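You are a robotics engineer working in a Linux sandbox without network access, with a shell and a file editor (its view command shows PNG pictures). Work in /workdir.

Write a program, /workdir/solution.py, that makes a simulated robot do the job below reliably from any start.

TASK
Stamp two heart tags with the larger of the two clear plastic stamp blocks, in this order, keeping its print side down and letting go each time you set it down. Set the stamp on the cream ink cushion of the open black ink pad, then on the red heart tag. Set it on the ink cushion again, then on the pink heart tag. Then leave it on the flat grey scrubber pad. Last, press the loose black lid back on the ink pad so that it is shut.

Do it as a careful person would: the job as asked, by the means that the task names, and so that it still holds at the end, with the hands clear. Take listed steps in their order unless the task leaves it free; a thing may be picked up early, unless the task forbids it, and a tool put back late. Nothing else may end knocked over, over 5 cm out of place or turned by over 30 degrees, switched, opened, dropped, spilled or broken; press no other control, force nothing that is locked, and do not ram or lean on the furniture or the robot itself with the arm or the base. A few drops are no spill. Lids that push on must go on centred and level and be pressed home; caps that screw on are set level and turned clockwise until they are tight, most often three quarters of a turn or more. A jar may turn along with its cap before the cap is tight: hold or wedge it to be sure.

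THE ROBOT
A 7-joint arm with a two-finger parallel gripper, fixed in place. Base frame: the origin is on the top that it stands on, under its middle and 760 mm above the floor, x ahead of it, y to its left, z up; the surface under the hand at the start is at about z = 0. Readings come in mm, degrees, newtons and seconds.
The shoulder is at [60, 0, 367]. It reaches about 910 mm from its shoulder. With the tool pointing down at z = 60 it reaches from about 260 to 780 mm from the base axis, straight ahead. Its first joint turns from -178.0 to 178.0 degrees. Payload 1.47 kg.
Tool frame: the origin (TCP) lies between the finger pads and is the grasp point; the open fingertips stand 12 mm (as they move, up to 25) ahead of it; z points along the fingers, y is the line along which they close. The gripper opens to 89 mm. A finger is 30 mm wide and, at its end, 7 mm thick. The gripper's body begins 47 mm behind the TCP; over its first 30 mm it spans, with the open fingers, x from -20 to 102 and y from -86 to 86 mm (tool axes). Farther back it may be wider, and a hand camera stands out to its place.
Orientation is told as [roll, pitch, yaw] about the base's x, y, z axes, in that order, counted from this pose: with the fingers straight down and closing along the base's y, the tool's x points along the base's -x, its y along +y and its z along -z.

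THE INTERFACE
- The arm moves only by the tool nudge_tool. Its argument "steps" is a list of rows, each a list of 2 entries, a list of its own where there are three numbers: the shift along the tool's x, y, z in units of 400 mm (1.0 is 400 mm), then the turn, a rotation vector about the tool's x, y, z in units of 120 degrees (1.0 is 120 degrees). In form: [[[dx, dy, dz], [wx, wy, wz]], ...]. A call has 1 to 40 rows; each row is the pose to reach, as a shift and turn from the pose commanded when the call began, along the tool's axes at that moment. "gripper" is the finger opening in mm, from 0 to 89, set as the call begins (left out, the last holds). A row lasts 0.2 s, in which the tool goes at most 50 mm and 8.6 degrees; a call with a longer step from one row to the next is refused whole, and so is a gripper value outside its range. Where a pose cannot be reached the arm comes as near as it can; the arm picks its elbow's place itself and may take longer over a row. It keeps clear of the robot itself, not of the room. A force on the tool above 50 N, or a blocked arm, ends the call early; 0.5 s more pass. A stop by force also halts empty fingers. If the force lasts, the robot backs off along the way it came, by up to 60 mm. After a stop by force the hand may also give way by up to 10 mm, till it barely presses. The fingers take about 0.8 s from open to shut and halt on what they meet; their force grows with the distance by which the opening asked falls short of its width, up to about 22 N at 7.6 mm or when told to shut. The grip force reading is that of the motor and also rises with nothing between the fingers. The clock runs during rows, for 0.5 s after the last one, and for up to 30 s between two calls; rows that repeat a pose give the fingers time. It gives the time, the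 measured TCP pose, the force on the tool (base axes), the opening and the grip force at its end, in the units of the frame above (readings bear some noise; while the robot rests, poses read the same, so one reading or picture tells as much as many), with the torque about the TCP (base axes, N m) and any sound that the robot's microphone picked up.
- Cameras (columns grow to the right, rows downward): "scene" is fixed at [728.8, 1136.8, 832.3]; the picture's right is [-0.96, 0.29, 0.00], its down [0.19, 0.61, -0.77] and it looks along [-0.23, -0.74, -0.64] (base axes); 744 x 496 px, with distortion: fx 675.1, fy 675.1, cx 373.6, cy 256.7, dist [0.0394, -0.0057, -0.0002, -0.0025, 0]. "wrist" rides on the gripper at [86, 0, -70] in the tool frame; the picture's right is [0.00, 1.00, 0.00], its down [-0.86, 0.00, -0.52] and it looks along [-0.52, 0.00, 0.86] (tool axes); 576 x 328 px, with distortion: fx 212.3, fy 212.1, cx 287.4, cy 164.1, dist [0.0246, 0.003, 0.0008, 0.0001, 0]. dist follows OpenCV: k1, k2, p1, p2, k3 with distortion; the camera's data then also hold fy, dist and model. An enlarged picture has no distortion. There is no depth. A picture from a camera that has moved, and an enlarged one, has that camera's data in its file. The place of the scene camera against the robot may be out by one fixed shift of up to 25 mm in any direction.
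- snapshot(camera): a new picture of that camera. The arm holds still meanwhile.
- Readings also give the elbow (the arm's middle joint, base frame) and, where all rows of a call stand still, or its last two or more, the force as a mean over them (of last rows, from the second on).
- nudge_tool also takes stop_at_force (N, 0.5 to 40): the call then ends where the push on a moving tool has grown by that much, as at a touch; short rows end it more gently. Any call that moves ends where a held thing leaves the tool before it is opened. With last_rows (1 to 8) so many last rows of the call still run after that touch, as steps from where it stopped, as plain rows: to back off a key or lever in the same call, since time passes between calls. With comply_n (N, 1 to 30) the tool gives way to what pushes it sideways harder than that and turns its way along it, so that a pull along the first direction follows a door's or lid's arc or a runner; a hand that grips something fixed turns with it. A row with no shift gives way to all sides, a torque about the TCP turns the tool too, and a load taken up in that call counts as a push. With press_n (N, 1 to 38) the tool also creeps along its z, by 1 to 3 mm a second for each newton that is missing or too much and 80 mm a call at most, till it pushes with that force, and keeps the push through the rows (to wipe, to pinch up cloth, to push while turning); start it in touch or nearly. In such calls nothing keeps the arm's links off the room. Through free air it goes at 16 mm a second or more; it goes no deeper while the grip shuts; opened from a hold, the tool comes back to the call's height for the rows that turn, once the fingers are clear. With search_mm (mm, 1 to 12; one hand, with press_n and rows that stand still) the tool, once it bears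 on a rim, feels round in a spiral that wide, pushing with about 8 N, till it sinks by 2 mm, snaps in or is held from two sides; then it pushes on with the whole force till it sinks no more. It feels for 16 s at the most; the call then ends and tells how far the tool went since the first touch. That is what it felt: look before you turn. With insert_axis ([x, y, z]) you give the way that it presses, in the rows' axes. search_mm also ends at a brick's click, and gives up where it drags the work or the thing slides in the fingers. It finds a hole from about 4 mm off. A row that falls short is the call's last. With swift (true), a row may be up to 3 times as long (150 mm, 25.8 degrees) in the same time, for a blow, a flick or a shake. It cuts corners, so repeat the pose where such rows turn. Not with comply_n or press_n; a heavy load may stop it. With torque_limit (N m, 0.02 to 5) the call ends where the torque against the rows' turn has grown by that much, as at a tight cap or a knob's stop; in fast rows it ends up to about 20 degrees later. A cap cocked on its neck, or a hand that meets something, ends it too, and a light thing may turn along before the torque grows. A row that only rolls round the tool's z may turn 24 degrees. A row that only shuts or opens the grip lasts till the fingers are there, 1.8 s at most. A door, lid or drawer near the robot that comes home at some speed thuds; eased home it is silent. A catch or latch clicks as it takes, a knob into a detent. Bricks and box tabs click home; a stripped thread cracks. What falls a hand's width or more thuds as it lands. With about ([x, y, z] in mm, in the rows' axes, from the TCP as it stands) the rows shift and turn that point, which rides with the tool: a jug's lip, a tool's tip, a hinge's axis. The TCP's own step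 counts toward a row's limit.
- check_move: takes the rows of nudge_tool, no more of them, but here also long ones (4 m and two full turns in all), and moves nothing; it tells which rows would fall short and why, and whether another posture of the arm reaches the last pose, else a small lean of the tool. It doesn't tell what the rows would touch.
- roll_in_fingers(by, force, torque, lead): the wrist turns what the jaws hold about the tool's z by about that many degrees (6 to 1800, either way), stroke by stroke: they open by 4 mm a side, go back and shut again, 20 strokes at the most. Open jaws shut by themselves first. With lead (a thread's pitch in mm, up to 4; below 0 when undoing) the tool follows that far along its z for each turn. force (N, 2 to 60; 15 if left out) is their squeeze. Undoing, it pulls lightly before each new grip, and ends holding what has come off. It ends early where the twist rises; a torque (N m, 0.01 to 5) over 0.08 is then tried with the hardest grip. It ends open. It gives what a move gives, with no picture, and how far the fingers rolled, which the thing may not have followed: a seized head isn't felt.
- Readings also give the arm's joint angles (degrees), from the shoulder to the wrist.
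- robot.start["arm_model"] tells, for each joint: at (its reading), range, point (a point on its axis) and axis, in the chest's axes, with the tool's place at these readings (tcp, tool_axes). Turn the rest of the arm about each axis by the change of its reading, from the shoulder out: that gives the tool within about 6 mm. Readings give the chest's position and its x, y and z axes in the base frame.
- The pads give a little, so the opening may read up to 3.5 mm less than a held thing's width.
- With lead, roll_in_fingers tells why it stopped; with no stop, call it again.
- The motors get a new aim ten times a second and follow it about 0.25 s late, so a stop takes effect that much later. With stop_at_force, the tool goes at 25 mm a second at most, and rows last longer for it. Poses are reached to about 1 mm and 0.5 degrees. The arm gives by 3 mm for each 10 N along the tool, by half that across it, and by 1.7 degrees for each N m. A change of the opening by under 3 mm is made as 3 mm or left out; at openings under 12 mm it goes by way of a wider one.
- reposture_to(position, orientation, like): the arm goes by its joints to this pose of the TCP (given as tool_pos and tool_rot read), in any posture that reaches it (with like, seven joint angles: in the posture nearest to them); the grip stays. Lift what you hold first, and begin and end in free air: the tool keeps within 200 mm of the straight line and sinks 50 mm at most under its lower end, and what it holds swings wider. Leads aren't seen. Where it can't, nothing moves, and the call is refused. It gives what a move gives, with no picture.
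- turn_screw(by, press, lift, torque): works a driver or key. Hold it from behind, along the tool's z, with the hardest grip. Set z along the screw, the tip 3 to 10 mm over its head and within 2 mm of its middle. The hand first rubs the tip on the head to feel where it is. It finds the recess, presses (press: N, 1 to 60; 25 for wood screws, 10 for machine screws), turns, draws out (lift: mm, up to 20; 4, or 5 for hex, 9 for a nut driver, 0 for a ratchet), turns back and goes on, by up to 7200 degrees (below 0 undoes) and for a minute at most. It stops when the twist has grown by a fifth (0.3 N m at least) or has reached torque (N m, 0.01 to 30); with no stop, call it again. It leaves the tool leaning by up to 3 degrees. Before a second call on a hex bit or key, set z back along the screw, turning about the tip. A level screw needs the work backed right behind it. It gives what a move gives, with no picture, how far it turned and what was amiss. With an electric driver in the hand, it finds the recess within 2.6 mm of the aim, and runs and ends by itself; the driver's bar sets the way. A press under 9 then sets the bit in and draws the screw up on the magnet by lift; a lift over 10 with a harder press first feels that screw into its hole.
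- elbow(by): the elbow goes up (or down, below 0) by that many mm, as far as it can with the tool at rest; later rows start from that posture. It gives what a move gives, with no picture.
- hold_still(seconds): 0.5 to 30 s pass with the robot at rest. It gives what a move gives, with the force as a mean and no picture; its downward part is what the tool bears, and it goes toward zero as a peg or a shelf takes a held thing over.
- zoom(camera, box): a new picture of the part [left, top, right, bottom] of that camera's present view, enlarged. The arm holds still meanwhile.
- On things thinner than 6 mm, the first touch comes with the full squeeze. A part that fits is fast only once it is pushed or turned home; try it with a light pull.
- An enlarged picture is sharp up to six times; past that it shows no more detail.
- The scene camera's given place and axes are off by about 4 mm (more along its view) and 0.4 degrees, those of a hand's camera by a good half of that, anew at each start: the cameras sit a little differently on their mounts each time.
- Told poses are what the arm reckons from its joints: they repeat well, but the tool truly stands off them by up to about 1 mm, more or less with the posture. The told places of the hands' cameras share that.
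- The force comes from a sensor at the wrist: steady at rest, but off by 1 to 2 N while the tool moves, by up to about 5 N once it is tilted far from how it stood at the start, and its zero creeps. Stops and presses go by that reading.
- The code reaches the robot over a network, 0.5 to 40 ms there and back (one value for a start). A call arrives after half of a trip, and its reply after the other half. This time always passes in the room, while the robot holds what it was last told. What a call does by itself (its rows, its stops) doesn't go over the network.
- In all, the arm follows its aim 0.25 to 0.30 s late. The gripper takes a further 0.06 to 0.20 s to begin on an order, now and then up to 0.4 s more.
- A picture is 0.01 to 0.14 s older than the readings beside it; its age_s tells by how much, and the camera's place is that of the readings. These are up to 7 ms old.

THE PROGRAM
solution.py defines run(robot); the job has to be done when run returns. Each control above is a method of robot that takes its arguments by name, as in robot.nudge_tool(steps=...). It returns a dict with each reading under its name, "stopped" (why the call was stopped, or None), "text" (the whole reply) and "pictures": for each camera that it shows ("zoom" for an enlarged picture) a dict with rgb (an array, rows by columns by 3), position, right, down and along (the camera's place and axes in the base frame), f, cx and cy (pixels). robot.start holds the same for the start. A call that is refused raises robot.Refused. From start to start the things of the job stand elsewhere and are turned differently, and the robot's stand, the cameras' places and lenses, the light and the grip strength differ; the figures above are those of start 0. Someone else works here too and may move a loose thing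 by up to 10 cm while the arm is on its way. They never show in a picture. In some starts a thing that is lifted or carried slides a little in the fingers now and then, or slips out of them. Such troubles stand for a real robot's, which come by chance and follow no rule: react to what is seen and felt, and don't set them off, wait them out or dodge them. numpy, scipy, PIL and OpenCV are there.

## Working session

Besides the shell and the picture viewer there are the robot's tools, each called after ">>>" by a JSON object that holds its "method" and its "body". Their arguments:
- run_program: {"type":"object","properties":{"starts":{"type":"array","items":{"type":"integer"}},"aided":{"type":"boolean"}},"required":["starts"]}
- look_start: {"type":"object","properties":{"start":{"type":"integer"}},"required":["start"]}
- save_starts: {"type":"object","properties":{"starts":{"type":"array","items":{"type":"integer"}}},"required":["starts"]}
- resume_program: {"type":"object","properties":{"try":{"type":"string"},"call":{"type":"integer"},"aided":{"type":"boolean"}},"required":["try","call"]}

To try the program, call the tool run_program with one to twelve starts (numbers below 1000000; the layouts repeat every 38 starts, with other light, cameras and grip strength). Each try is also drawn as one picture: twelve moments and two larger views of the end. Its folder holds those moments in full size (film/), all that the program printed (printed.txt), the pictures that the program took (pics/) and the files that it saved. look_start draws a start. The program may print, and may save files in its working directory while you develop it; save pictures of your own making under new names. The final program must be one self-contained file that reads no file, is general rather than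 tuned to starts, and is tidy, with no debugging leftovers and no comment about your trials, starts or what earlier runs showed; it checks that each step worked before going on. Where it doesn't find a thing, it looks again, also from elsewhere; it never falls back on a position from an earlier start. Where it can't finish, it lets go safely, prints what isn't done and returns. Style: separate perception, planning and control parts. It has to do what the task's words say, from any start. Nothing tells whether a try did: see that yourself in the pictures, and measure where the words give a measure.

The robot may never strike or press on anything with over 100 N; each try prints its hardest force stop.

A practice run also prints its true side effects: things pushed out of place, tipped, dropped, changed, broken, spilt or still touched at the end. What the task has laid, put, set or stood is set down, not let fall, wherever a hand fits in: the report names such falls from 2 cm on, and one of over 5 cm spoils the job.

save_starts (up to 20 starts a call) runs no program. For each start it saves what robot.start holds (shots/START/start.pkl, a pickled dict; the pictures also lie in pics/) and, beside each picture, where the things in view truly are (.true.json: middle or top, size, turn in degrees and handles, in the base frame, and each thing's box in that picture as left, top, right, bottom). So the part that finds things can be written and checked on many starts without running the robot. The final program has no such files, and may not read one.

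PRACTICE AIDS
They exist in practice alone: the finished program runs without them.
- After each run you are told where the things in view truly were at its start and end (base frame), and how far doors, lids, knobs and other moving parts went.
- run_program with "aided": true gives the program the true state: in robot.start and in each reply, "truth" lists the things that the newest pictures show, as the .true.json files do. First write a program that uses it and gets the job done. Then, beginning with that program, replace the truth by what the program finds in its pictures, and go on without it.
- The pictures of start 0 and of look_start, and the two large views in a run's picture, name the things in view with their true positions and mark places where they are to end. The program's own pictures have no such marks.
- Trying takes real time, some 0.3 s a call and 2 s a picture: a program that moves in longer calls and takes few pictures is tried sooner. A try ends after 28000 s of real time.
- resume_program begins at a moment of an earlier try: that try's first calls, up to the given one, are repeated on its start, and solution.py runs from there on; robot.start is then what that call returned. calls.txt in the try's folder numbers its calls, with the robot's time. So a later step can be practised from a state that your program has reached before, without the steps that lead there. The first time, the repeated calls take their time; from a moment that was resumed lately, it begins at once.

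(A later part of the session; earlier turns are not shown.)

View /workdir/dev/a.png

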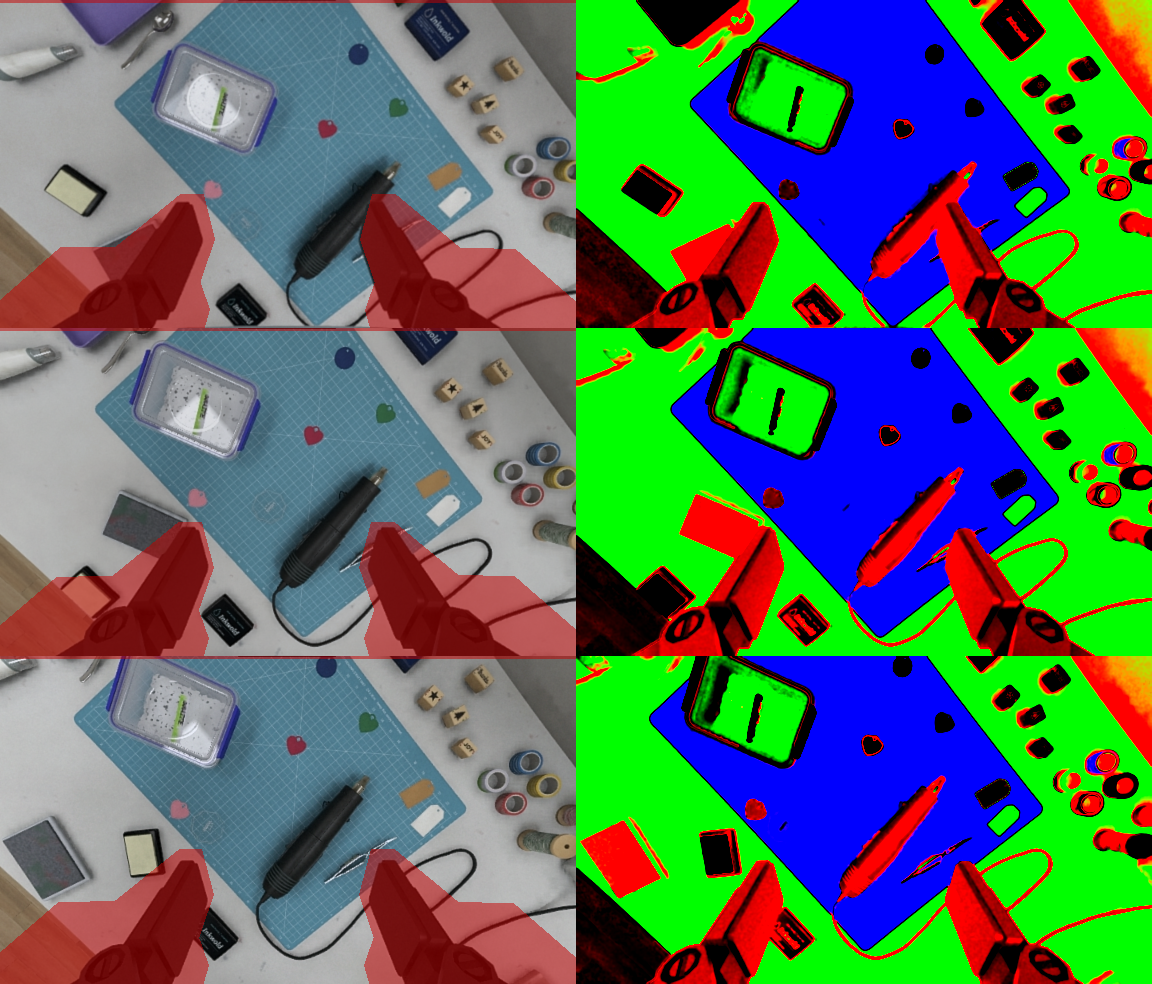

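```bash
cd /workdir && ls -la . src dev && cat src/10_head.py
```

```text
.:
total 40
drwxr-xr-x  8 agent agent 4096 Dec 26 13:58 .
drwxr-xr-x 22 root  root  4096 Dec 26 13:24 ..
drwxr-xr-x  2 agent agent 4096 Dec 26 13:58 dev
drwxr-xr-x  2 agent agent 4096 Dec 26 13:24 pics
drwxr-xr-x 18 agent agent 4096 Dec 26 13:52 runs
drwxr-xr-x 42 agent agent 4096 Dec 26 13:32 shots
-rw-r--r--  1 agent agent 4211 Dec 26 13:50 solution.py
drwxr-xr-x  2 agent agent 4096 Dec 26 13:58 src
drwxr-xr-x  3 agent agent 4096 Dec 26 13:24 start0

dev:
total 13124
drwxr-xr-x 2 agent agent    4096 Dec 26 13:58 .
drwxr-xr-x 8 agent agent    4096 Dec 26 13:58 ..
-rw-r--r-- 1 agent agent 1150795 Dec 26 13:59 a.png
-rw-r--r-- 1 agent agent    2065 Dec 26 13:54 an1.py
-rw-r--r-- 1 agent agent 2145827 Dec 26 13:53 b.png
-rw-r--r-- 1 agent agent    2503 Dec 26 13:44 lib0.py
-rw-r--r-- 1 agent agent     962 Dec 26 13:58 load.py
-rw-r--r-- 1 agent agent    1178 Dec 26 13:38 plate.py
-rw-r--r-- 1 agent agent 3313174 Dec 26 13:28 s0.png
-rw-r--r-- 1 agent agent 3426575 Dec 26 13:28 s1.png
-rw-r--r-- 1 agent agent 3359806 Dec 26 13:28 s2.png
-rw-r--r-- 1 agent agent     523 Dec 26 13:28 sheet.py
-rw-r--r-- 1 agent agent     780 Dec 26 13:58 t1.py

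src:
total 28
drwxr-xr-x 2 agent agent  4096 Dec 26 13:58 .
drwxr-xr-x 8 agent agent  4096 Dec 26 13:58 ..
-rw-r--r-- 1 agent agent  5783 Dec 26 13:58 10_head.py
-rw-r--r-- 1 agent agent 11783 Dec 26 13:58 20_perc.py
"""Stamp two heart tags with the large clear stamp, park it on the scrubber and shut the ink pad.

Lengths are in mm, angles in degrees and forces in N, in the robot's base frame unless noted.
A tool pose is [x, y, z, yaw, lean]: lean tips the fingers towards the hand camera's side.
"""
from dataclasses import dataclass, replace
from functools import cached_property

import cv2
import numpy as np
from scipy import ndimage, optimize, signal, sparse
from scipy.sparse.csgraph import dijkstra
from scipy.spatial.transform import Rotation

# ======================================================================================
# The robot and the things
# ======================================================================================

TOOL_DOWN = np.diag([-1.0, 1.0, -1.0])
SHOULDER = np.array([60.0, 0.0, 367.0])
WRIST_BEHIND_TCP, WRIST_OFF_AXIS, WRIST_REACH = 247.0, 76.0, 649.0
PLATE_CENTRE, PLATE_SIZE, PLATE_TOP = (0.0, 45.0), (270.0, 360.0), 118.0
CAMERA_IN_TOOL = np.array([86.0, 0.0, -70.0])
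WIDE_OPEN = 89.0
FINGER_HALF_WIDTH = 15.0

MAT_TOP = 3.0
CLUTTER_TOP = 62.0          # height taken for whatever else lies about
STAMP_HEIGHT, STAMP_WIDTH = 13.0, 60.0
LID_SIZE, LID_HEIGHT = (94.0, 65.0), 11.0
CUSHION_SIZE, CUSHION_TOP = (76.0, 48.0), 14.0
PAD_RIM, PAD_SEAT, PAD_SHUT = 10.3, 7.5, 6.0    # heights of the lid's lower edge on the ink pad
FELT_SIZE, SCRUBBER_SIZE, SCRUBBER_TOP = (128.0, 88.0), (140.0, 100.0), 14.0


def wrap(angle, period=360.0):
    return (angle + period / 2) % period - period / 2


def heading(angle):
    return np.array([np.cos(np.radians(angle)), np.sin(np.radians(angle))])


def turned(points, angle):
    """Flat points turned counter-clockwise about the origin."""
    c, s = heading(angle)
    return np.asarray(points) @ np.array([[c, s], [-s, c]])


def azimuth(point):
    return np.degrees(np.arctan2(point[1] - SHOULDER[1], point[0] - SHOULDER[0]))


def radius(point):
    return np.hypot(point[0] - SHOULDER[0], point[1] - SHOULDER[1])


def at_height(points, z):
    points = np.asarray(points, float)
    return np.concatenate([points, np.full(points.shape[:-1] + (1,), z)], axis=-1)


def tool_axes(yaw, lean):
    return Rotation.from_euler("ZY", [yaw, lean], degrees=True).as_matrix() @ TOOL_DOWN


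def tip_reach(opening):
    """How far the fingertips stand ahead of the TCP at an opening."""
    return float(np.interp(opening, [0, 20, 40, 62, 70, 80, 89],
                           [24.2, 25.1, 24.0, 20.5, 18.6, 15.6, 12.2]))


def box_corners(xs, ys, zs):
    return np.array([[x, y, z] for x in xs for y in ys for z in zs], float)


def rounded_rectangle(size, corner, inset=0.0):
    """Outline of a rectangle with round corners, drawn in by inset."""
    core = np.array(size) / 2 - corner
    points = []
    for quarter, signs in enumerate([(1, 1), (-1, 1), (-1, -1), (1, -1)]):
        for angle in np.linspace(0, 90, 5) + 90 * quarter:
            points.append(core * signs + max(corner - inset, 0.0) * heading(angle))
    return np.array(points)


def rounded_block(size, corner, bottom, top, fillet):
    """Points whose convex hull is a block with round corners and a round top edge."""
    rings = [at_height(rounded_rectangle(size, corner), bottom)]
    for angle in (0, 30, 60, 90):
        c, s = heading(angle)
        rings.append(at_height(rounded_rectangle(size, corner, fillet * (1 - c)),
                               top - fillet * (1 - s)))
    return np.vstack(rings)


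def heart_outline():
    half = np.array([(0, -18.7), (5, -15), (10, -10.5), (14.5, -5.2), (18, 0.5), (19.4, 5.5),
                     (18.5, 11), (15, 14.8), (10.5, 16), (7, 15.8), (4.5, 19.2), (0, 20.7)])
    return np.vstack([half, half[-2:0:-1] * [-1, 1]])


def scallop(mean_radius, depth=1.6, count=192):
    """Points and normal directions (radians) of the stamp block's eight-lobed rim."""
    phi = np.linspace(0, 2 * np.pi, count, endpoint=False)
    r = mean_radius + depth * np.cos(8 * phi)
    normal = phi + np.arctan2(8 * depth * np.sin(8 * phi), r)
    return np.column_stack([r * np.cos(phi), r * np.sin(phi)]), normal


@dataclass(frozen=True, eq=False)
class Kind:
    """What a thing looks like from above."""
    name: str
    outline: np.ndarray     # of its coloured face
    top: float              # height of that face over the thing's foot
    period: float           # the turn after which it looks the same
    colour: str = ""
    surround: str = ""      # colour round the face; "" for anything but its own
    rests_at: float = 0.0   # usual height of its foot

    @property
    def extent(self):
        return float(np.linalg.norm(self.outline, axis=1).max())


STAMP = Kind("large clear stamp", scallop(30.9)[0], STAMP_HEIGHT, 45, rests_at=MAT_TOP)
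CUSHION = Kind("ink cushion", rounded_rectangle(CUSHION_SIZE, 2), CUSHION_TOP, 180, "cream", "dark")
RED_TAG = Kind("red heart tag", heart_outline(), 0.3, 360, "red", rests_at=MAT_TOP)
PINK_TAG = Kind("pink heart tag", heart_outline(), 0.3, 360, "pink", rests_at=MAT_TOP)
SCRUBBER = Kind("scrubber", rounded_rectangle(FELT_SIZE, 3), SCRUBBER_TOP, 180, "grey", "light")
LID = Kind("ink pad lid", rounded_rectangle(LID_SIZE, 4), LID_HEIGHT, 180, "black")

LID_BODY = rounded_block(LID_SIZE, 4.0, 0.0, LID_HEIGHT, 1.2)
CUSHION_BODY = rounded_block(CUSHION_SIZE, 1.5, PAD_RIM, CUSHION_TOP, 1.0)
STAMP_RIMS = ((3.5, 30.4), (13.0, 30.7))    # height and mean radius of the lower and upper rim


@dataclass(frozen=True, eq=False)
class Sighting:
    """Where a thing was seen."""
    kind: Kind
    xy: np.ndarray
    foot: float
    yaw: float
    score: float = 0.0

    @property
    def top(self):
        return self.foot + self.kind.top

    def distance(self, other):
        return float(np.linalg.norm(self.xy - other.xy))
```

```bash
cd /workdir && cat src/20_perc.py && cat dev/load.py dev/t1.py dev/sheet.py
```

```text
# ======================================================================================
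# Perception
# ======================================================================================

def ramp(values, zero, one):
    return np.clip((values - zero) / (one - zero), 0, 1)


def band(values, low, high, soft):
    return ramp(values, low - soft, low) * ramp(values, high + soft, high)


def ground_grid(centre, half, step):
    """Flat points of a square grid, rows along y and columns along x."""
    ticks = np.arange(-np.ceil(half / step), np.ceil(half / step) + 1) * step
    return np.stack(np.meshgrid(centre[0] + ticks, centre[1] + ticks), axis=-1)


def white_balance(rgb):
    """Channel gains that make the bright, nearly neutral table top grey."""
    pixels = cv2.blur(rgb, (5, 5)).reshape(-1, 3).astype(float) + 1
    pale = pixels[(pixels.min(1) > 0.75 * pixels.max(1)) & (pixels.max(1) < 250)]
    table = np.median(pale[pale[:, 1] >= np.median(pale[:, 1])], axis=0)
    return table[1] / table


def finger_hulls(opening):
    """Convex parts (tool frame) that cover both fingers and their links, with some margin."""
    inner, tip = opening / 2, tip_reach(opening)
    pad = box_corners((-17, 17), (inner - 1.5, inner + 10), (tip + 2,))
    knuckle = box_corners((-18, 18), (inner - 1.5, inner + 20), (tip - 32,))
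    link = box_corners((-22, 22), (inner - 9, inner + 34), (tip - 33, tip - 75))
    return [part * [1, side, 1] for part in (np.vstack([pad, knuckle]), link) for side in (1, -1)]


class View:
    """A picture, its camera and the pixels that the hand does not hide."""

    def __init__(self, picture, shift=(0, 0, 0), gains=(1, 1, 1), hidden_by=()):
        self.origin = np.asarray(picture["position"], float) + shift
        self.axes = np.array([picture["right"], picture["down"], picture["along"]], float)
        self.focal = np.array([picture["f"], picture.get("fy", picture["f"])], float)
        self.centre = np.array([picture["cx"], picture["cy"]], float)
        self.dist = picture.get("dist", np.zeros(5))
        self.rgb = picture["rgb"].astype(np.float32) * np.float32(gains)
        self.seen = np.ones(self.rgb.shape[:2], np.float32)
        self.seen[:3] = 0
        for part in hidden_by:
            corners = np.clip(self.project(part), -5000, 5000).astype(np.int32)
            cv2.fillConvexPoly(self.seen, cv2.convexHull(corners), 0)

    def project(self, points):
        local = (points - self.origin) @ self.axes.T
        flat = local[..., :2] / np.maximum(local[..., 2:], 1.0)
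        x, y = np.moveaxis(np.clip(flat, -4, 4), -1, 0)
        k1, k2, p1, p2, k3 = self.dist
        rr = x * x + y * y
        gain = 1 + rr * (k1 + rr * (k2 + rr * k3))
        return np.stack([x * gain + 2 * p1 * x * y + p2 * (rr + 2 * x * x),
                         y * gain + 2 * p2 * x * y + p1 * (rr + 2 * y * y)],
                        axis=-1) * self.focal + self.centre

    def pixel_size(self, point):
        return float((point - self.origin) @ self.axes[2] / self.focal[0])

    def flatten(self, image, grid, z):
        """The image as it would lie on a level plane, and where that plane is seen."""
        pixels = self.project(at_height(grid, z)).astype(np.float32)
        flat = cv2.remap(image, pixels, None, cv2.INTER_LINEAR, borderMode=cv2.BORDER_REPLICATE)
        return flat, (cv2.remap(self.seen, pixels, None, cv2.INTER_LINEAR) > 0.99).astype(np.float32)

    @cached_property
    def colours(self):
        """How well each pixel fits each colour name, from 0 to 1."""
        red, green, blue = np.moveaxis(cv2.GaussianBlur(self.rgb, (0, 0), 0.8) + 4, -1, 0)
        warm, cool = np.log(red / green), np.log(blue / green)
        mat = band(warm, -0.7, -0.24, 0.08) * band(cool, 0.04, 0.28, 0.06)
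        white = np.percentile((green / (1 - 0.3 * mat))[self.seen > 0], 85)
        level = green / white
        return {
            "mat": mat * ramp(level, 0.2, 0.3),
            "table": band(warm, -0.04, 0.04, 0.04) * band(cool, -0.05, 0.05, 0.04) * ramp(level, 0.5, 0.6),
            "red": ramp(warm, 0.6, 0.75) * band(cool, 0.15, 0.7, 0.1),
            "pink": band(warm, 0.28, 0.55, 0.12) * band(cool, 0.03, 0.22, 0.06) * ramp(level, 0.25, 0.35),
            "cream": band(warm, -0.06, 0.06, 0.06) * band(cool, -0.3, -0.09, 0.05) * ramp(level, 0.5, 0.65),
            "grey": band(level, 0.2, 0.56, 0.1) * band(cool, -0.15, 0.2, 0.1) * band(warm, -0.2, 0.4, 0.1),
            "black": ramp(level, 0.42, 0.3) * ramp(np.abs(blue - red) / white, 0.13, 0.08)
                     * ramp(np.abs(green - red) / white, 0.13, 0.08),
            "dark": ramp(level, 0.65, 0.45),
            "light": ramp(level, 0.45, 0.58),
        }


def correlate(image, template):
    return signal.fftconvolve(image, template[::-1, ::-1], mode="same")


def paint(outline, yaw, step, half):
    """Filled outline on a small grid like ground_grid's."""
    reach = int(np.ceil(half / step))
    mask = np.zeros((2 * reach + 1, 2 * reach + 1), np.uint8)
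    cv2.fillPoly(mask, [np.round((turned(outline, yaw) / step + reach) * 16).astype(np.int32)], 1, shift=4)
    return mask


def match_colour_shape(view, kind, centre, search, step, foot, yaws, least_seen):
    """Best place for the kind's face: its colour inside the outline and the surround outside."""
    rim = 5.0
    half = kind.extent + rim + 2 * step
    grid = ground_grid(centre, search + half, step)
    inner, seen = view.flatten(view.colours[kind.colour], grid, foot + kind.top)
    outer = view.flatten(view.colours[kind.surround], grid, foot + kind.top)[0] if kind.surround else 1 - inner
    wanted = np.linalg.norm(grid - centre, axis=-1) <= search
    best = None
    for yaw in yaws:
        face = paint(kind.outline, yaw, step, half)
        around = (cv2.distanceTransform(1 - face, cv2.DIST_L2, 5) * step <= rim) & (face == 0)
        score = wanted.astype(float)
        for image, mask in ((inner, face.astype(np.float32)), (outer, around.astype(np.float32))):
            area = correlate(seen, mask)
            score *= correlate(image * seen, mask) / np.maximum(area, 1) * (area > least_seen * mask.sum())
        peak = np.unravel_index(np.argmax(score), score.shape)
        if best is None or score[peak] > best.score:
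            best = Sighting(kind, grid[peak], foot, float(yaw), float(score[peak]))
    return best


def detect_by_colour(view, kind, centre, search, foot, least_seen=0.9):
    """Coarse search over all turns, then a finer one round the best."""
    rough = match_colour_shape(view, kind, centre, search, 3.0 if search > 150 else 2.0, foot,
                               np.arange(0, kind.period, kind.period / 18), least_seen)
    spread = kind.period / 36
    return match_colour_shape(view, kind, rough.xy, 5, 0.7, foot,
                              rough.yaw + np.linspace(-spread, spread, 7), least_seen)


def posed(body, x, y, z, yaw, pitch=0.0):
    return Rotation.from_euler("ZY", [yaw, pitch], degrees=True).apply(body) + [x, y, z]


def silhouette(view, body, params, count=240):
    """Body points evenly spread along its outline in the picture, and outward normals there."""
    pixels = view.project(posed(body, *params))
    hull = cv2.convexHull(pixels.astype(np.float32), returnPoints=False).ravel()
    sides = pixels[np.roll(hull, -1)] - pixels[hull]
    lengths = np.linalg.norm(sides, axis=1)
    ends = np.cumsum(lengths)
    along = (np.arange(count) + 0.5) / count * ends[-1]
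    side = np.searchsorted(ends, along)
    back = ((ends[side] - along) / lengths[side])[:, None]
    points = back * body[hull[side]] + (1 - back) * body[np.roll(hull, -1)[side]]
    return points, sides[side, ::-1] * [1, -1] / lengths[side, None]


def nearest_edges(view, pixels, normals, reach, sign):
    """Offsets along the normals to the strongest step in brightness, and which can be trusted."""
    grey = view.rgb.mean(axis=2)
    offsets = np.arange(-reach - 2, reach + 2.01, 0.5)
    tracks = (pixels[:, None] + offsets[:, None] * normals[:, None]).astype(np.float32)
    profiles = cv2.remap(cv2.GaussianBlur(grey, (0, 0), 0.8), tracks, None, cv2.INTER_CUBIC)
    slopes = sign * ndimage.gaussian_filter1d(profiles, 1.5, axis=1, order=1)
    peaks = slopes[:, 1:-1].argmax(axis=1) + 1
    before, top, after = (slopes[np.arange(len(peaks)), peaks + k] for k in (-1, 0, 1))
    found = offsets[peaks] + 0.25 * (before - after) / np.minimum(before - 2 * top + after, -1e-6)
    seen = cv2.remap(view.seen, tracks, None, cv2.INTER_LINEAR).min(axis=1) > 0.99
    return found, seen, seen & (top > 0.02 * np.percentile(grey, 90)) & (top >= np.maximum(before, after))


def fit_silhouette(view, body, sign, params, free):
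    """Fit [x, y, z, yaw, pitch] of a convex body to its edges in the picture.

    sign is +1 for a body darker than its surround. Gives the parameters and the share of
    the visible outline that lies on an edge.
    """
    params, free, share = np.array(params, float), list(free), 0.0
    for reach in (6.0, 3.0, 1.5, 1.0):
        scale = view.pixel_size(params[:3])
        points, normals = silhouette(view, body, params)
        pixels = view.project(posed(points, *params))
        offsets, seen, sharp = nearest_edges(view, pixels, normals, np.ceil(reach / scale), sign)
        if sharp.sum() < 30:
            return params, 0.0
        edges = pixels + offsets[:, None] * normals

        def misfit(values):
            trial = params.copy()
            trial[free] = values
            return (((view.project(posed(points, *trial)) - edges) * normals).sum(axis=1) * scale)[sharp]

        fit = optimize.least_squares(misfit, params[free], loss="cauchy", f_scale=reach / 5)
        params[free] = fit.x
        share = np.count_nonzero(np.abs(fit.fun) < max(0.5, scale)) / seen.sum()
    return params, share


def edge_directions(view, grid, z, step):
    """Edge direction on a level plane as a complex number of doubled angle; its size, up to 1,
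    tells how clear the edge is, whatever its contrast or polarity."""
    flat, seen = view.flatten(view.rgb, grid, z)
    flat = cv2.GaussianBlur(np.log(flat + 20), (0, 0), 0.35 / step)
    flat = np.dstack([flat.mean(axis=2), 1.5 * (flat[..., 0] - flat[..., 2])])
    slope = cv2.Sobel(flat, cv2.CV_32F, 1, 0) + 1j * cv2.Sobel(flat, cv2.CV_32F, 0, 1)
    energy = ndimage.gaussian_filter((np.abs(slope) ** 2).sum(axis=2), 0.5 / step)
    field = ndimage.gaussian_filter((slope ** 2).sum(axis=2), 0.5 / step)
    noise = np.percentile(energy[seen > 0], 20) if seen.any() else 1.0
    return field / (energy + 2 * noise + 1e-6) * ndimage.minimum_filter(seen, 7)


def match_stamp(view, centre, search, foot):
    """Best place for the stamp's two scalloped rims among the picture's edges."""
    step = 0.6
    half = STAMP.extent + 2
    grid = ground_grid(centre, search + half, step)
    fields = [edge_directions(view, grid, foot + z, step) for z, _ in STAMP_RIMS]
    wanted = np.linalg.norm(grid - centre, axis=-1) <= search
    reach = int(np.ceil(half / step))
    best = None
    for yaw in np.arange(0, STAMP.period, 5.0):
        score = 0
        for field, (_, size) in zip(fields, STAMP_RIMS):
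            points, normals = scallop(size)
            columns, rows = np.round(turned(points, yaw) / step + reach).astype(int).T
            template = np.zeros((2 * reach + 1, 2 * reach + 1), np.complex64)
            template[rows, columns] = np.exp(-2j * (normals + np.radians(yaw))) / (2 * len(points))
            score = score + correlate(field, template).real * wanted
        peak = np.unravel_index(np.argmax(score), score.shape)
        if best is None or score[peak] > best.score:
            best = Sighting(STAMP, grid[peak], foot, float(yaw), float(score[peak]))
    return best


import sys,glob,pickle,json,numpy as np,cv2,types,time
sys.path.insert(0,'/workdir/dev')
from sheet import sheet
np.set_printoptions(precision=2,suppress=True,linewidth=200)
def load():
    src=''.join(open(f).read() for f in sorted(glob.glob('/workdir/src/*.py')))
    m=types.ModuleType('sol'); sys.modules['sol']=m; exec(compile(src,'sol','exec'),m.__dict__); return m
S=load()
def mkview(x,gains,shift=(0,0,0)):
    p,R=x['pose']; return S.View(x['pic'],R@np.array(shift,float),gains,[h@R.T+p for h in S.finger_hulls(x['grip'])])
NAMES={'large clear stamp':S.STAMP,'watermark ink pad':S.CUSHION,'red':S.RED_TAG,'pink':S.PINK_TAG,'stamp scrubber':S.SCRUBBER,'ink pad lid':S.LID}
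def runs():
    for f in sorted(glob.glob('/workdir/runs/007_*/data.pkl')):
        d=pickle.load(open(f,'rb')); T={**d[0]['truth'],**d[-1]['truth']}
        g=S.white_balance(np.vstack([x['pic']['rgb'] for x in d if x['tag']=='survey'][:1]))
        yield f.split('/')[-2],d,T,g
from load import *
ims=[]
for name,d,T,g in runs():
    V=[mkview(x,g) for x in d if x['tag']=='survey']
    out=name+' '+str(g)
    t=time.time()
    for n,k in NAMES.items():
        if k is S.STAMP: continue
        res=[S.detect_by_colour(v,k,v.origin[:2],480,k.rests_at) for v in V]
        e=[np.linalg.norm(r.xy-T[n]['centre'][:2]) for r in res]
        out+='\n    %-18s'%n+' '.join('%s%.2f/%3.0f'%('*' if a>15 else ' ',r.score,a) for r,a in zip(res,e))
    print(out,time.time()-t)
    if len(ims)<6:
        v=V[0]; im=v.rgb.clip(0,255).astype(np.uint8)[...,::-1].copy(); im[v.seen==0]=im[v.seen==0]//2+np.uint8([0,0,100]); ims.append(im)
        c=v.colours; ims.append((np.dstack([c['mat'],c['table'],c['grey']])*255).astype(np.uint8))
sheet(ims,'/workdir/dev/a.png')
import sys, cv2, numpy as np
def sheet(files, out, cols=2, scale=1):
    ims=[cv2.imread(f) if isinstance(f,str) else f for f in files]
    h=max(i.shape[0] for i in ims); w=max(i.shape[1] for i in ims)
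    rows=(len(ims)+cols-1)//cols
    S=np.zeros((rows*h,cols*w,3),np.uint8)
    for k,i in enumerate(ims):
        S[k//cols*h:k//cols*h+i.shape[0],k%cols*w:k%cols*w+i.shape[1]]=i
    if scale!=1: S=cv2.resize(S,None,fx=scale,fy=scale,interpolation=cv2.INTER_AREA if scale<1 else cv2.INTER_CUBIC)
    cv2.imwrite(out,S)
```

```bash
cd /workdir && cat dev/lib0.py && cat solution.py && ls runs && nproc && free -g
```

```text
import numpy as np, pickle, json, cv2
from scipy.spatial.transform import Rotation as Rot
R0=np.diag([-1.,1,-1])
def pose_of(r):
    return np.array(r['tool_pos'],float), Rot.from_euler('xyz',r['tool_rot'],degrees=True).as_matrix()@R0
def rot(yaw,pitch=0):
    return Rot.from_euler('ZY',[yaw,pitch],degrees=True).as_matrix()@R0
def az(c): return np.degrees(np.arctan2(c[1],c[0]-60))
class Arm:
    def __init__(s,robot):
        s.r=robot; s.last=robot.start; s.p,s.R=pose_of(robot.start); s.goalR=s.R
    def rows(s,p,R,step=45,ang=8):
        d=s.R.T@(np.array(p,float)-s.p); w=Rot.from_matrix(s.R.T@R).as_rotvec(degrees=True)
        n=int(max(1,np.ceil(np.linalg.norm(d)/step),np.ceil(np.linalg.norm(w)/ang)))
        return [[list(d*k/n/400),list(w*k/n/120)] for k in range(1,n+1)]
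    def note(s,what,r):
        s.last=r; s.m,s.mR=pose_of(r)
        if what=='posture': s.p,s.R=s.m,s.mR
        print(what,'->',r['time_s'],r['tool_pos'],r['tool_rot'],'F',r['wrist_force'],r['torque'],'g',r['grip_width'],r['grasp_force'],np.round(r['joint angles']),(r['stopped'] or '')[:150],{k:v for k,v in r.items() if 'sound' in k or 'hear' in k})
        return r
    def go(s,p,R=None,step=45,hold=0,**kw):
        R=s.goalR if R is None else R; s.goalR=R
        rows=s.rows(p,R,step); rows+=rows[-1:]*hold
        r=s.note(f'go {np.round(p,1)} {kw}',s.r.nudge_tool(steps=rows,**kw))
        p=np.array(p,float)
        if r['stopped']:
            d=(p-s.p)/np.linalg.norm(p-s.p); p=s.p+d*((s.m-s.p)@d)
        s.p,s.R=p,R
        return r
    def still(s,n=4,**kw):
        return s.note(f'still {kw}',s.r.nudge_tool(steps=[[[0,0,0],[0,0,0]]]*n,**kw))
    def posture(s,p,yaw):
        s.goalR=rot(yaw); a=az(p)
        return s.note('posture',s.r.reposture_to(position=list(p),orientation=[0,0,yaw],like=[a,15,0,120,0,45,(a-yaw)%360-180]))
    def check(s,p,R):
        return s.r.check_move(steps=s.rows(p,R,200,45))
    def zoom(s,cam,c,half,name=None):
        pic=s.last['pictures'][cam] if cam in s.last.get('pictures',{}) else None
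        if pic is None:
            s.last=s.r.snapshot(camera=cam); pic=s.last['pictures'][cam]
        d=np.array(c,float)-pic['position']; z=d@pic['along']
        u=pic['cx']+pic['f']*(d@pic['right'])/z; v=pic['cy']+pic['f']*(d@pic['down'])/z
        h=half*pic['f']/z
        r=s.r.zoom(camera=cam,box=[int(u-h*1.3),int(v-h),int(u+h*1.3),int(v+h)])
        return r['pictures']['zoom']
def truth(r,name):
    return [x for x in r['truth'] if x['name']==name]
import numpy as np, pickle, json, cv2
from scipy.spatial.transform import Rotation as Rot
R0=np.diag([-1.,1,-1])
def pose_of(r):
    return np.array(r['tool_pos'],float), Rot.from_euler('xyz',r['tool_rot'],degrees=True).as_matrix()@R0
def rot(yaw,pitch=0):
    return Rot.from_euler('ZY',[yaw,pitch],degrees=True).as_matrix()@R0
def az(c): return np.degrees(np.arctan2(c[1],c[0]-60))
class Arm:
    def __init__(s,robot):
        s.r=robot; s.last=robot.start; s.p,s.R=pose_of(robot.start); s.goalR=s.R
    def rows(s,p,R,step=45,ang=8):
        d=s.R.T@(np.array(p,float)-s.p); w=Rot.from_matrix(s.R.T@R).as_rotvec(degrees=True)
        n=int(max(1,np.ceil(np.linalg.norm(d)/step),np.ceil(np.linalg.norm(w)/ang)))
        return [[list(d*k/n/400),list(w*k/n/120)] for k in range(1,n+1)]
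    def note(s,what,r):
        s.last=r; s.m,s.mR=pose_of(r)
        if what=='posture': s.p,s.R=s.m,s.mR
        print(what,'->',r['time_s'],r['tool_pos'],r['tool_rot'],'F',r['wrist_force'],r['torque'],'g',r['grip_width'],r['grasp_force'],np.round(r['joint angles']),(r['stopped'] or '')[:150],{k:v for k,v in r.items() if 'sound' in k or 'hear' in k})
        return r
    def go(s,p,R=None,step=45,hold=0,**kw):
        R=s.goalR if R is None else R; s.goalR=R
        rows=s.rows(p,R,step); rows+=rows[-1:]*hold
        r=s.note(f'go {np.round(p,1)} {kw}',s.r.nudge_tool(steps=rows,**kw))
        p=np.array(p,float)
        if r['stopped']:
            d=(p-s.p)/np.linalg.norm(p-s.p); p=s.p+d*((s.m-s.p)@d)
        s.p,s.R=p,R
        return r
    def still(s,n=4,**kw):
        return s.note(f'still {kw}',s.r.nudge_tool(steps=[[[0,0,0],[0,0,0]]]*n,**kw))
    def posture(s,p,yaw):
        s.goalR=rot(yaw); a=az(p)
        return s.note('posture',s.r.reposture_to(position=list(p),orientation=[0,0,yaw],like=[a,15,0,120,0,45,(a-yaw)%360-180]))
    def check(s,p,R):
        return s.r.check_move(steps=s.rows(p,R,200,45))
    def zoom(s,cam,c,half,name=None):
        pic=s.last['pictures'][cam] if cam in s.last.get('pictures',{}) else None
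        if pic is None:
            s.last=s.r.snapshot(camera=cam); pic=s.last['pictures'][cam]
        d=np.array(c,float)-pic['position']; z=d@pic['along']
        u=pic['cx']+pic['f']*(d@pic['right'])/z; v=pic['cy']+pic['f']*(d@pic['down'])/z
        h=half*pic['f']/z
        r=s.r.zoom(camera=cam,box=[int(u-h*1.3),int(v-h),int(u+h*1.3),int(v+h)])
        return r['pictures']['zoom']
def truth(r,name):
    return [x for x in r['truth'] if x['name']==name]
def run(robot):
    import io,contextlib
    with contextlib.redirect_stdout(io.StringIO()): data=collect(robot)
    pickle.dump(data,open('data.pkl','wb'))
def collect(robot):
    a=Arm(robot); data=[]
    known={}
    def learn(r):
        for t in r['truth']:
            n=t['name']
            if n=='heart tag':
                n={-114:'red',-135:'pink'}.get(int(t['yaw']),'other')
            known[n]=t
    learn(robot.start)
    def snap(tag):
        r=robot.snapshot(camera='wrist'); learn(r); a.last=r
        data.append(dict(tag=tag,pic=r['pictures']['wrist'],pose=(a.m,a.mR),truth=dict(known),grip=89))
    def zoom(tag,n,half):
        try: p=a.zoom('wrist',np.array(known[n]['centre'])+[0,0,5],half)
        except robot.Refused as e: return
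        data.append(dict(tag=tag,name=n,pic=p,pose=(a.m,a.mR),truth=dict(known),grip=89))
    a.posture([450,200,280],-150)
    for k,(rs,azi) in enumerate([(520,5),(640,25),(560,50),(380,45)]):
        R=rot(azi-180,25); c=np.array([60+rs*np.cos(np.radians(azi)),rs*np.sin(np.radians(azi)),420])
        a.go(c-R@[86,0,-70],R,hold=2); snap('survey')
        if k==0:
            for n in ['large clear stamp','red','pink']: zoom('far',n,60)
        if k==2:
            for n in ['watermark ink pad','stamp scrubber']: zoom('far',n,85)
    for n,rels in [('ink pad lid',[-240,-120]),('large clear stamp',[-180,-100]),('watermark ink pad',[-180,-130]),('stamp scrubber',[-180])]:
        for rel in rels:
            c=np.array(known[n]['centre']); R=rot(az(c)+rel,10 if 'water' in n else 0)
            p=c-R[:,0]*30; p[2]=130 if n!='large clear stamp' else 100
            a.go(p,R,hold=3); zoom('near',n,75 if 'scr' in n else 55)
    return data
003_start0
004_start0
005_start0
006_start0
007_start1
007_start11
007_start12
007_start16
007_start17
007_start21
007_start24
007_start27
007_start3
007_start30
007_start5
007_start8
2
               total        used        free      shared  buff/cache   available
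Mem:               3           0           3           0           0           3
Swap:              0           0           0
```

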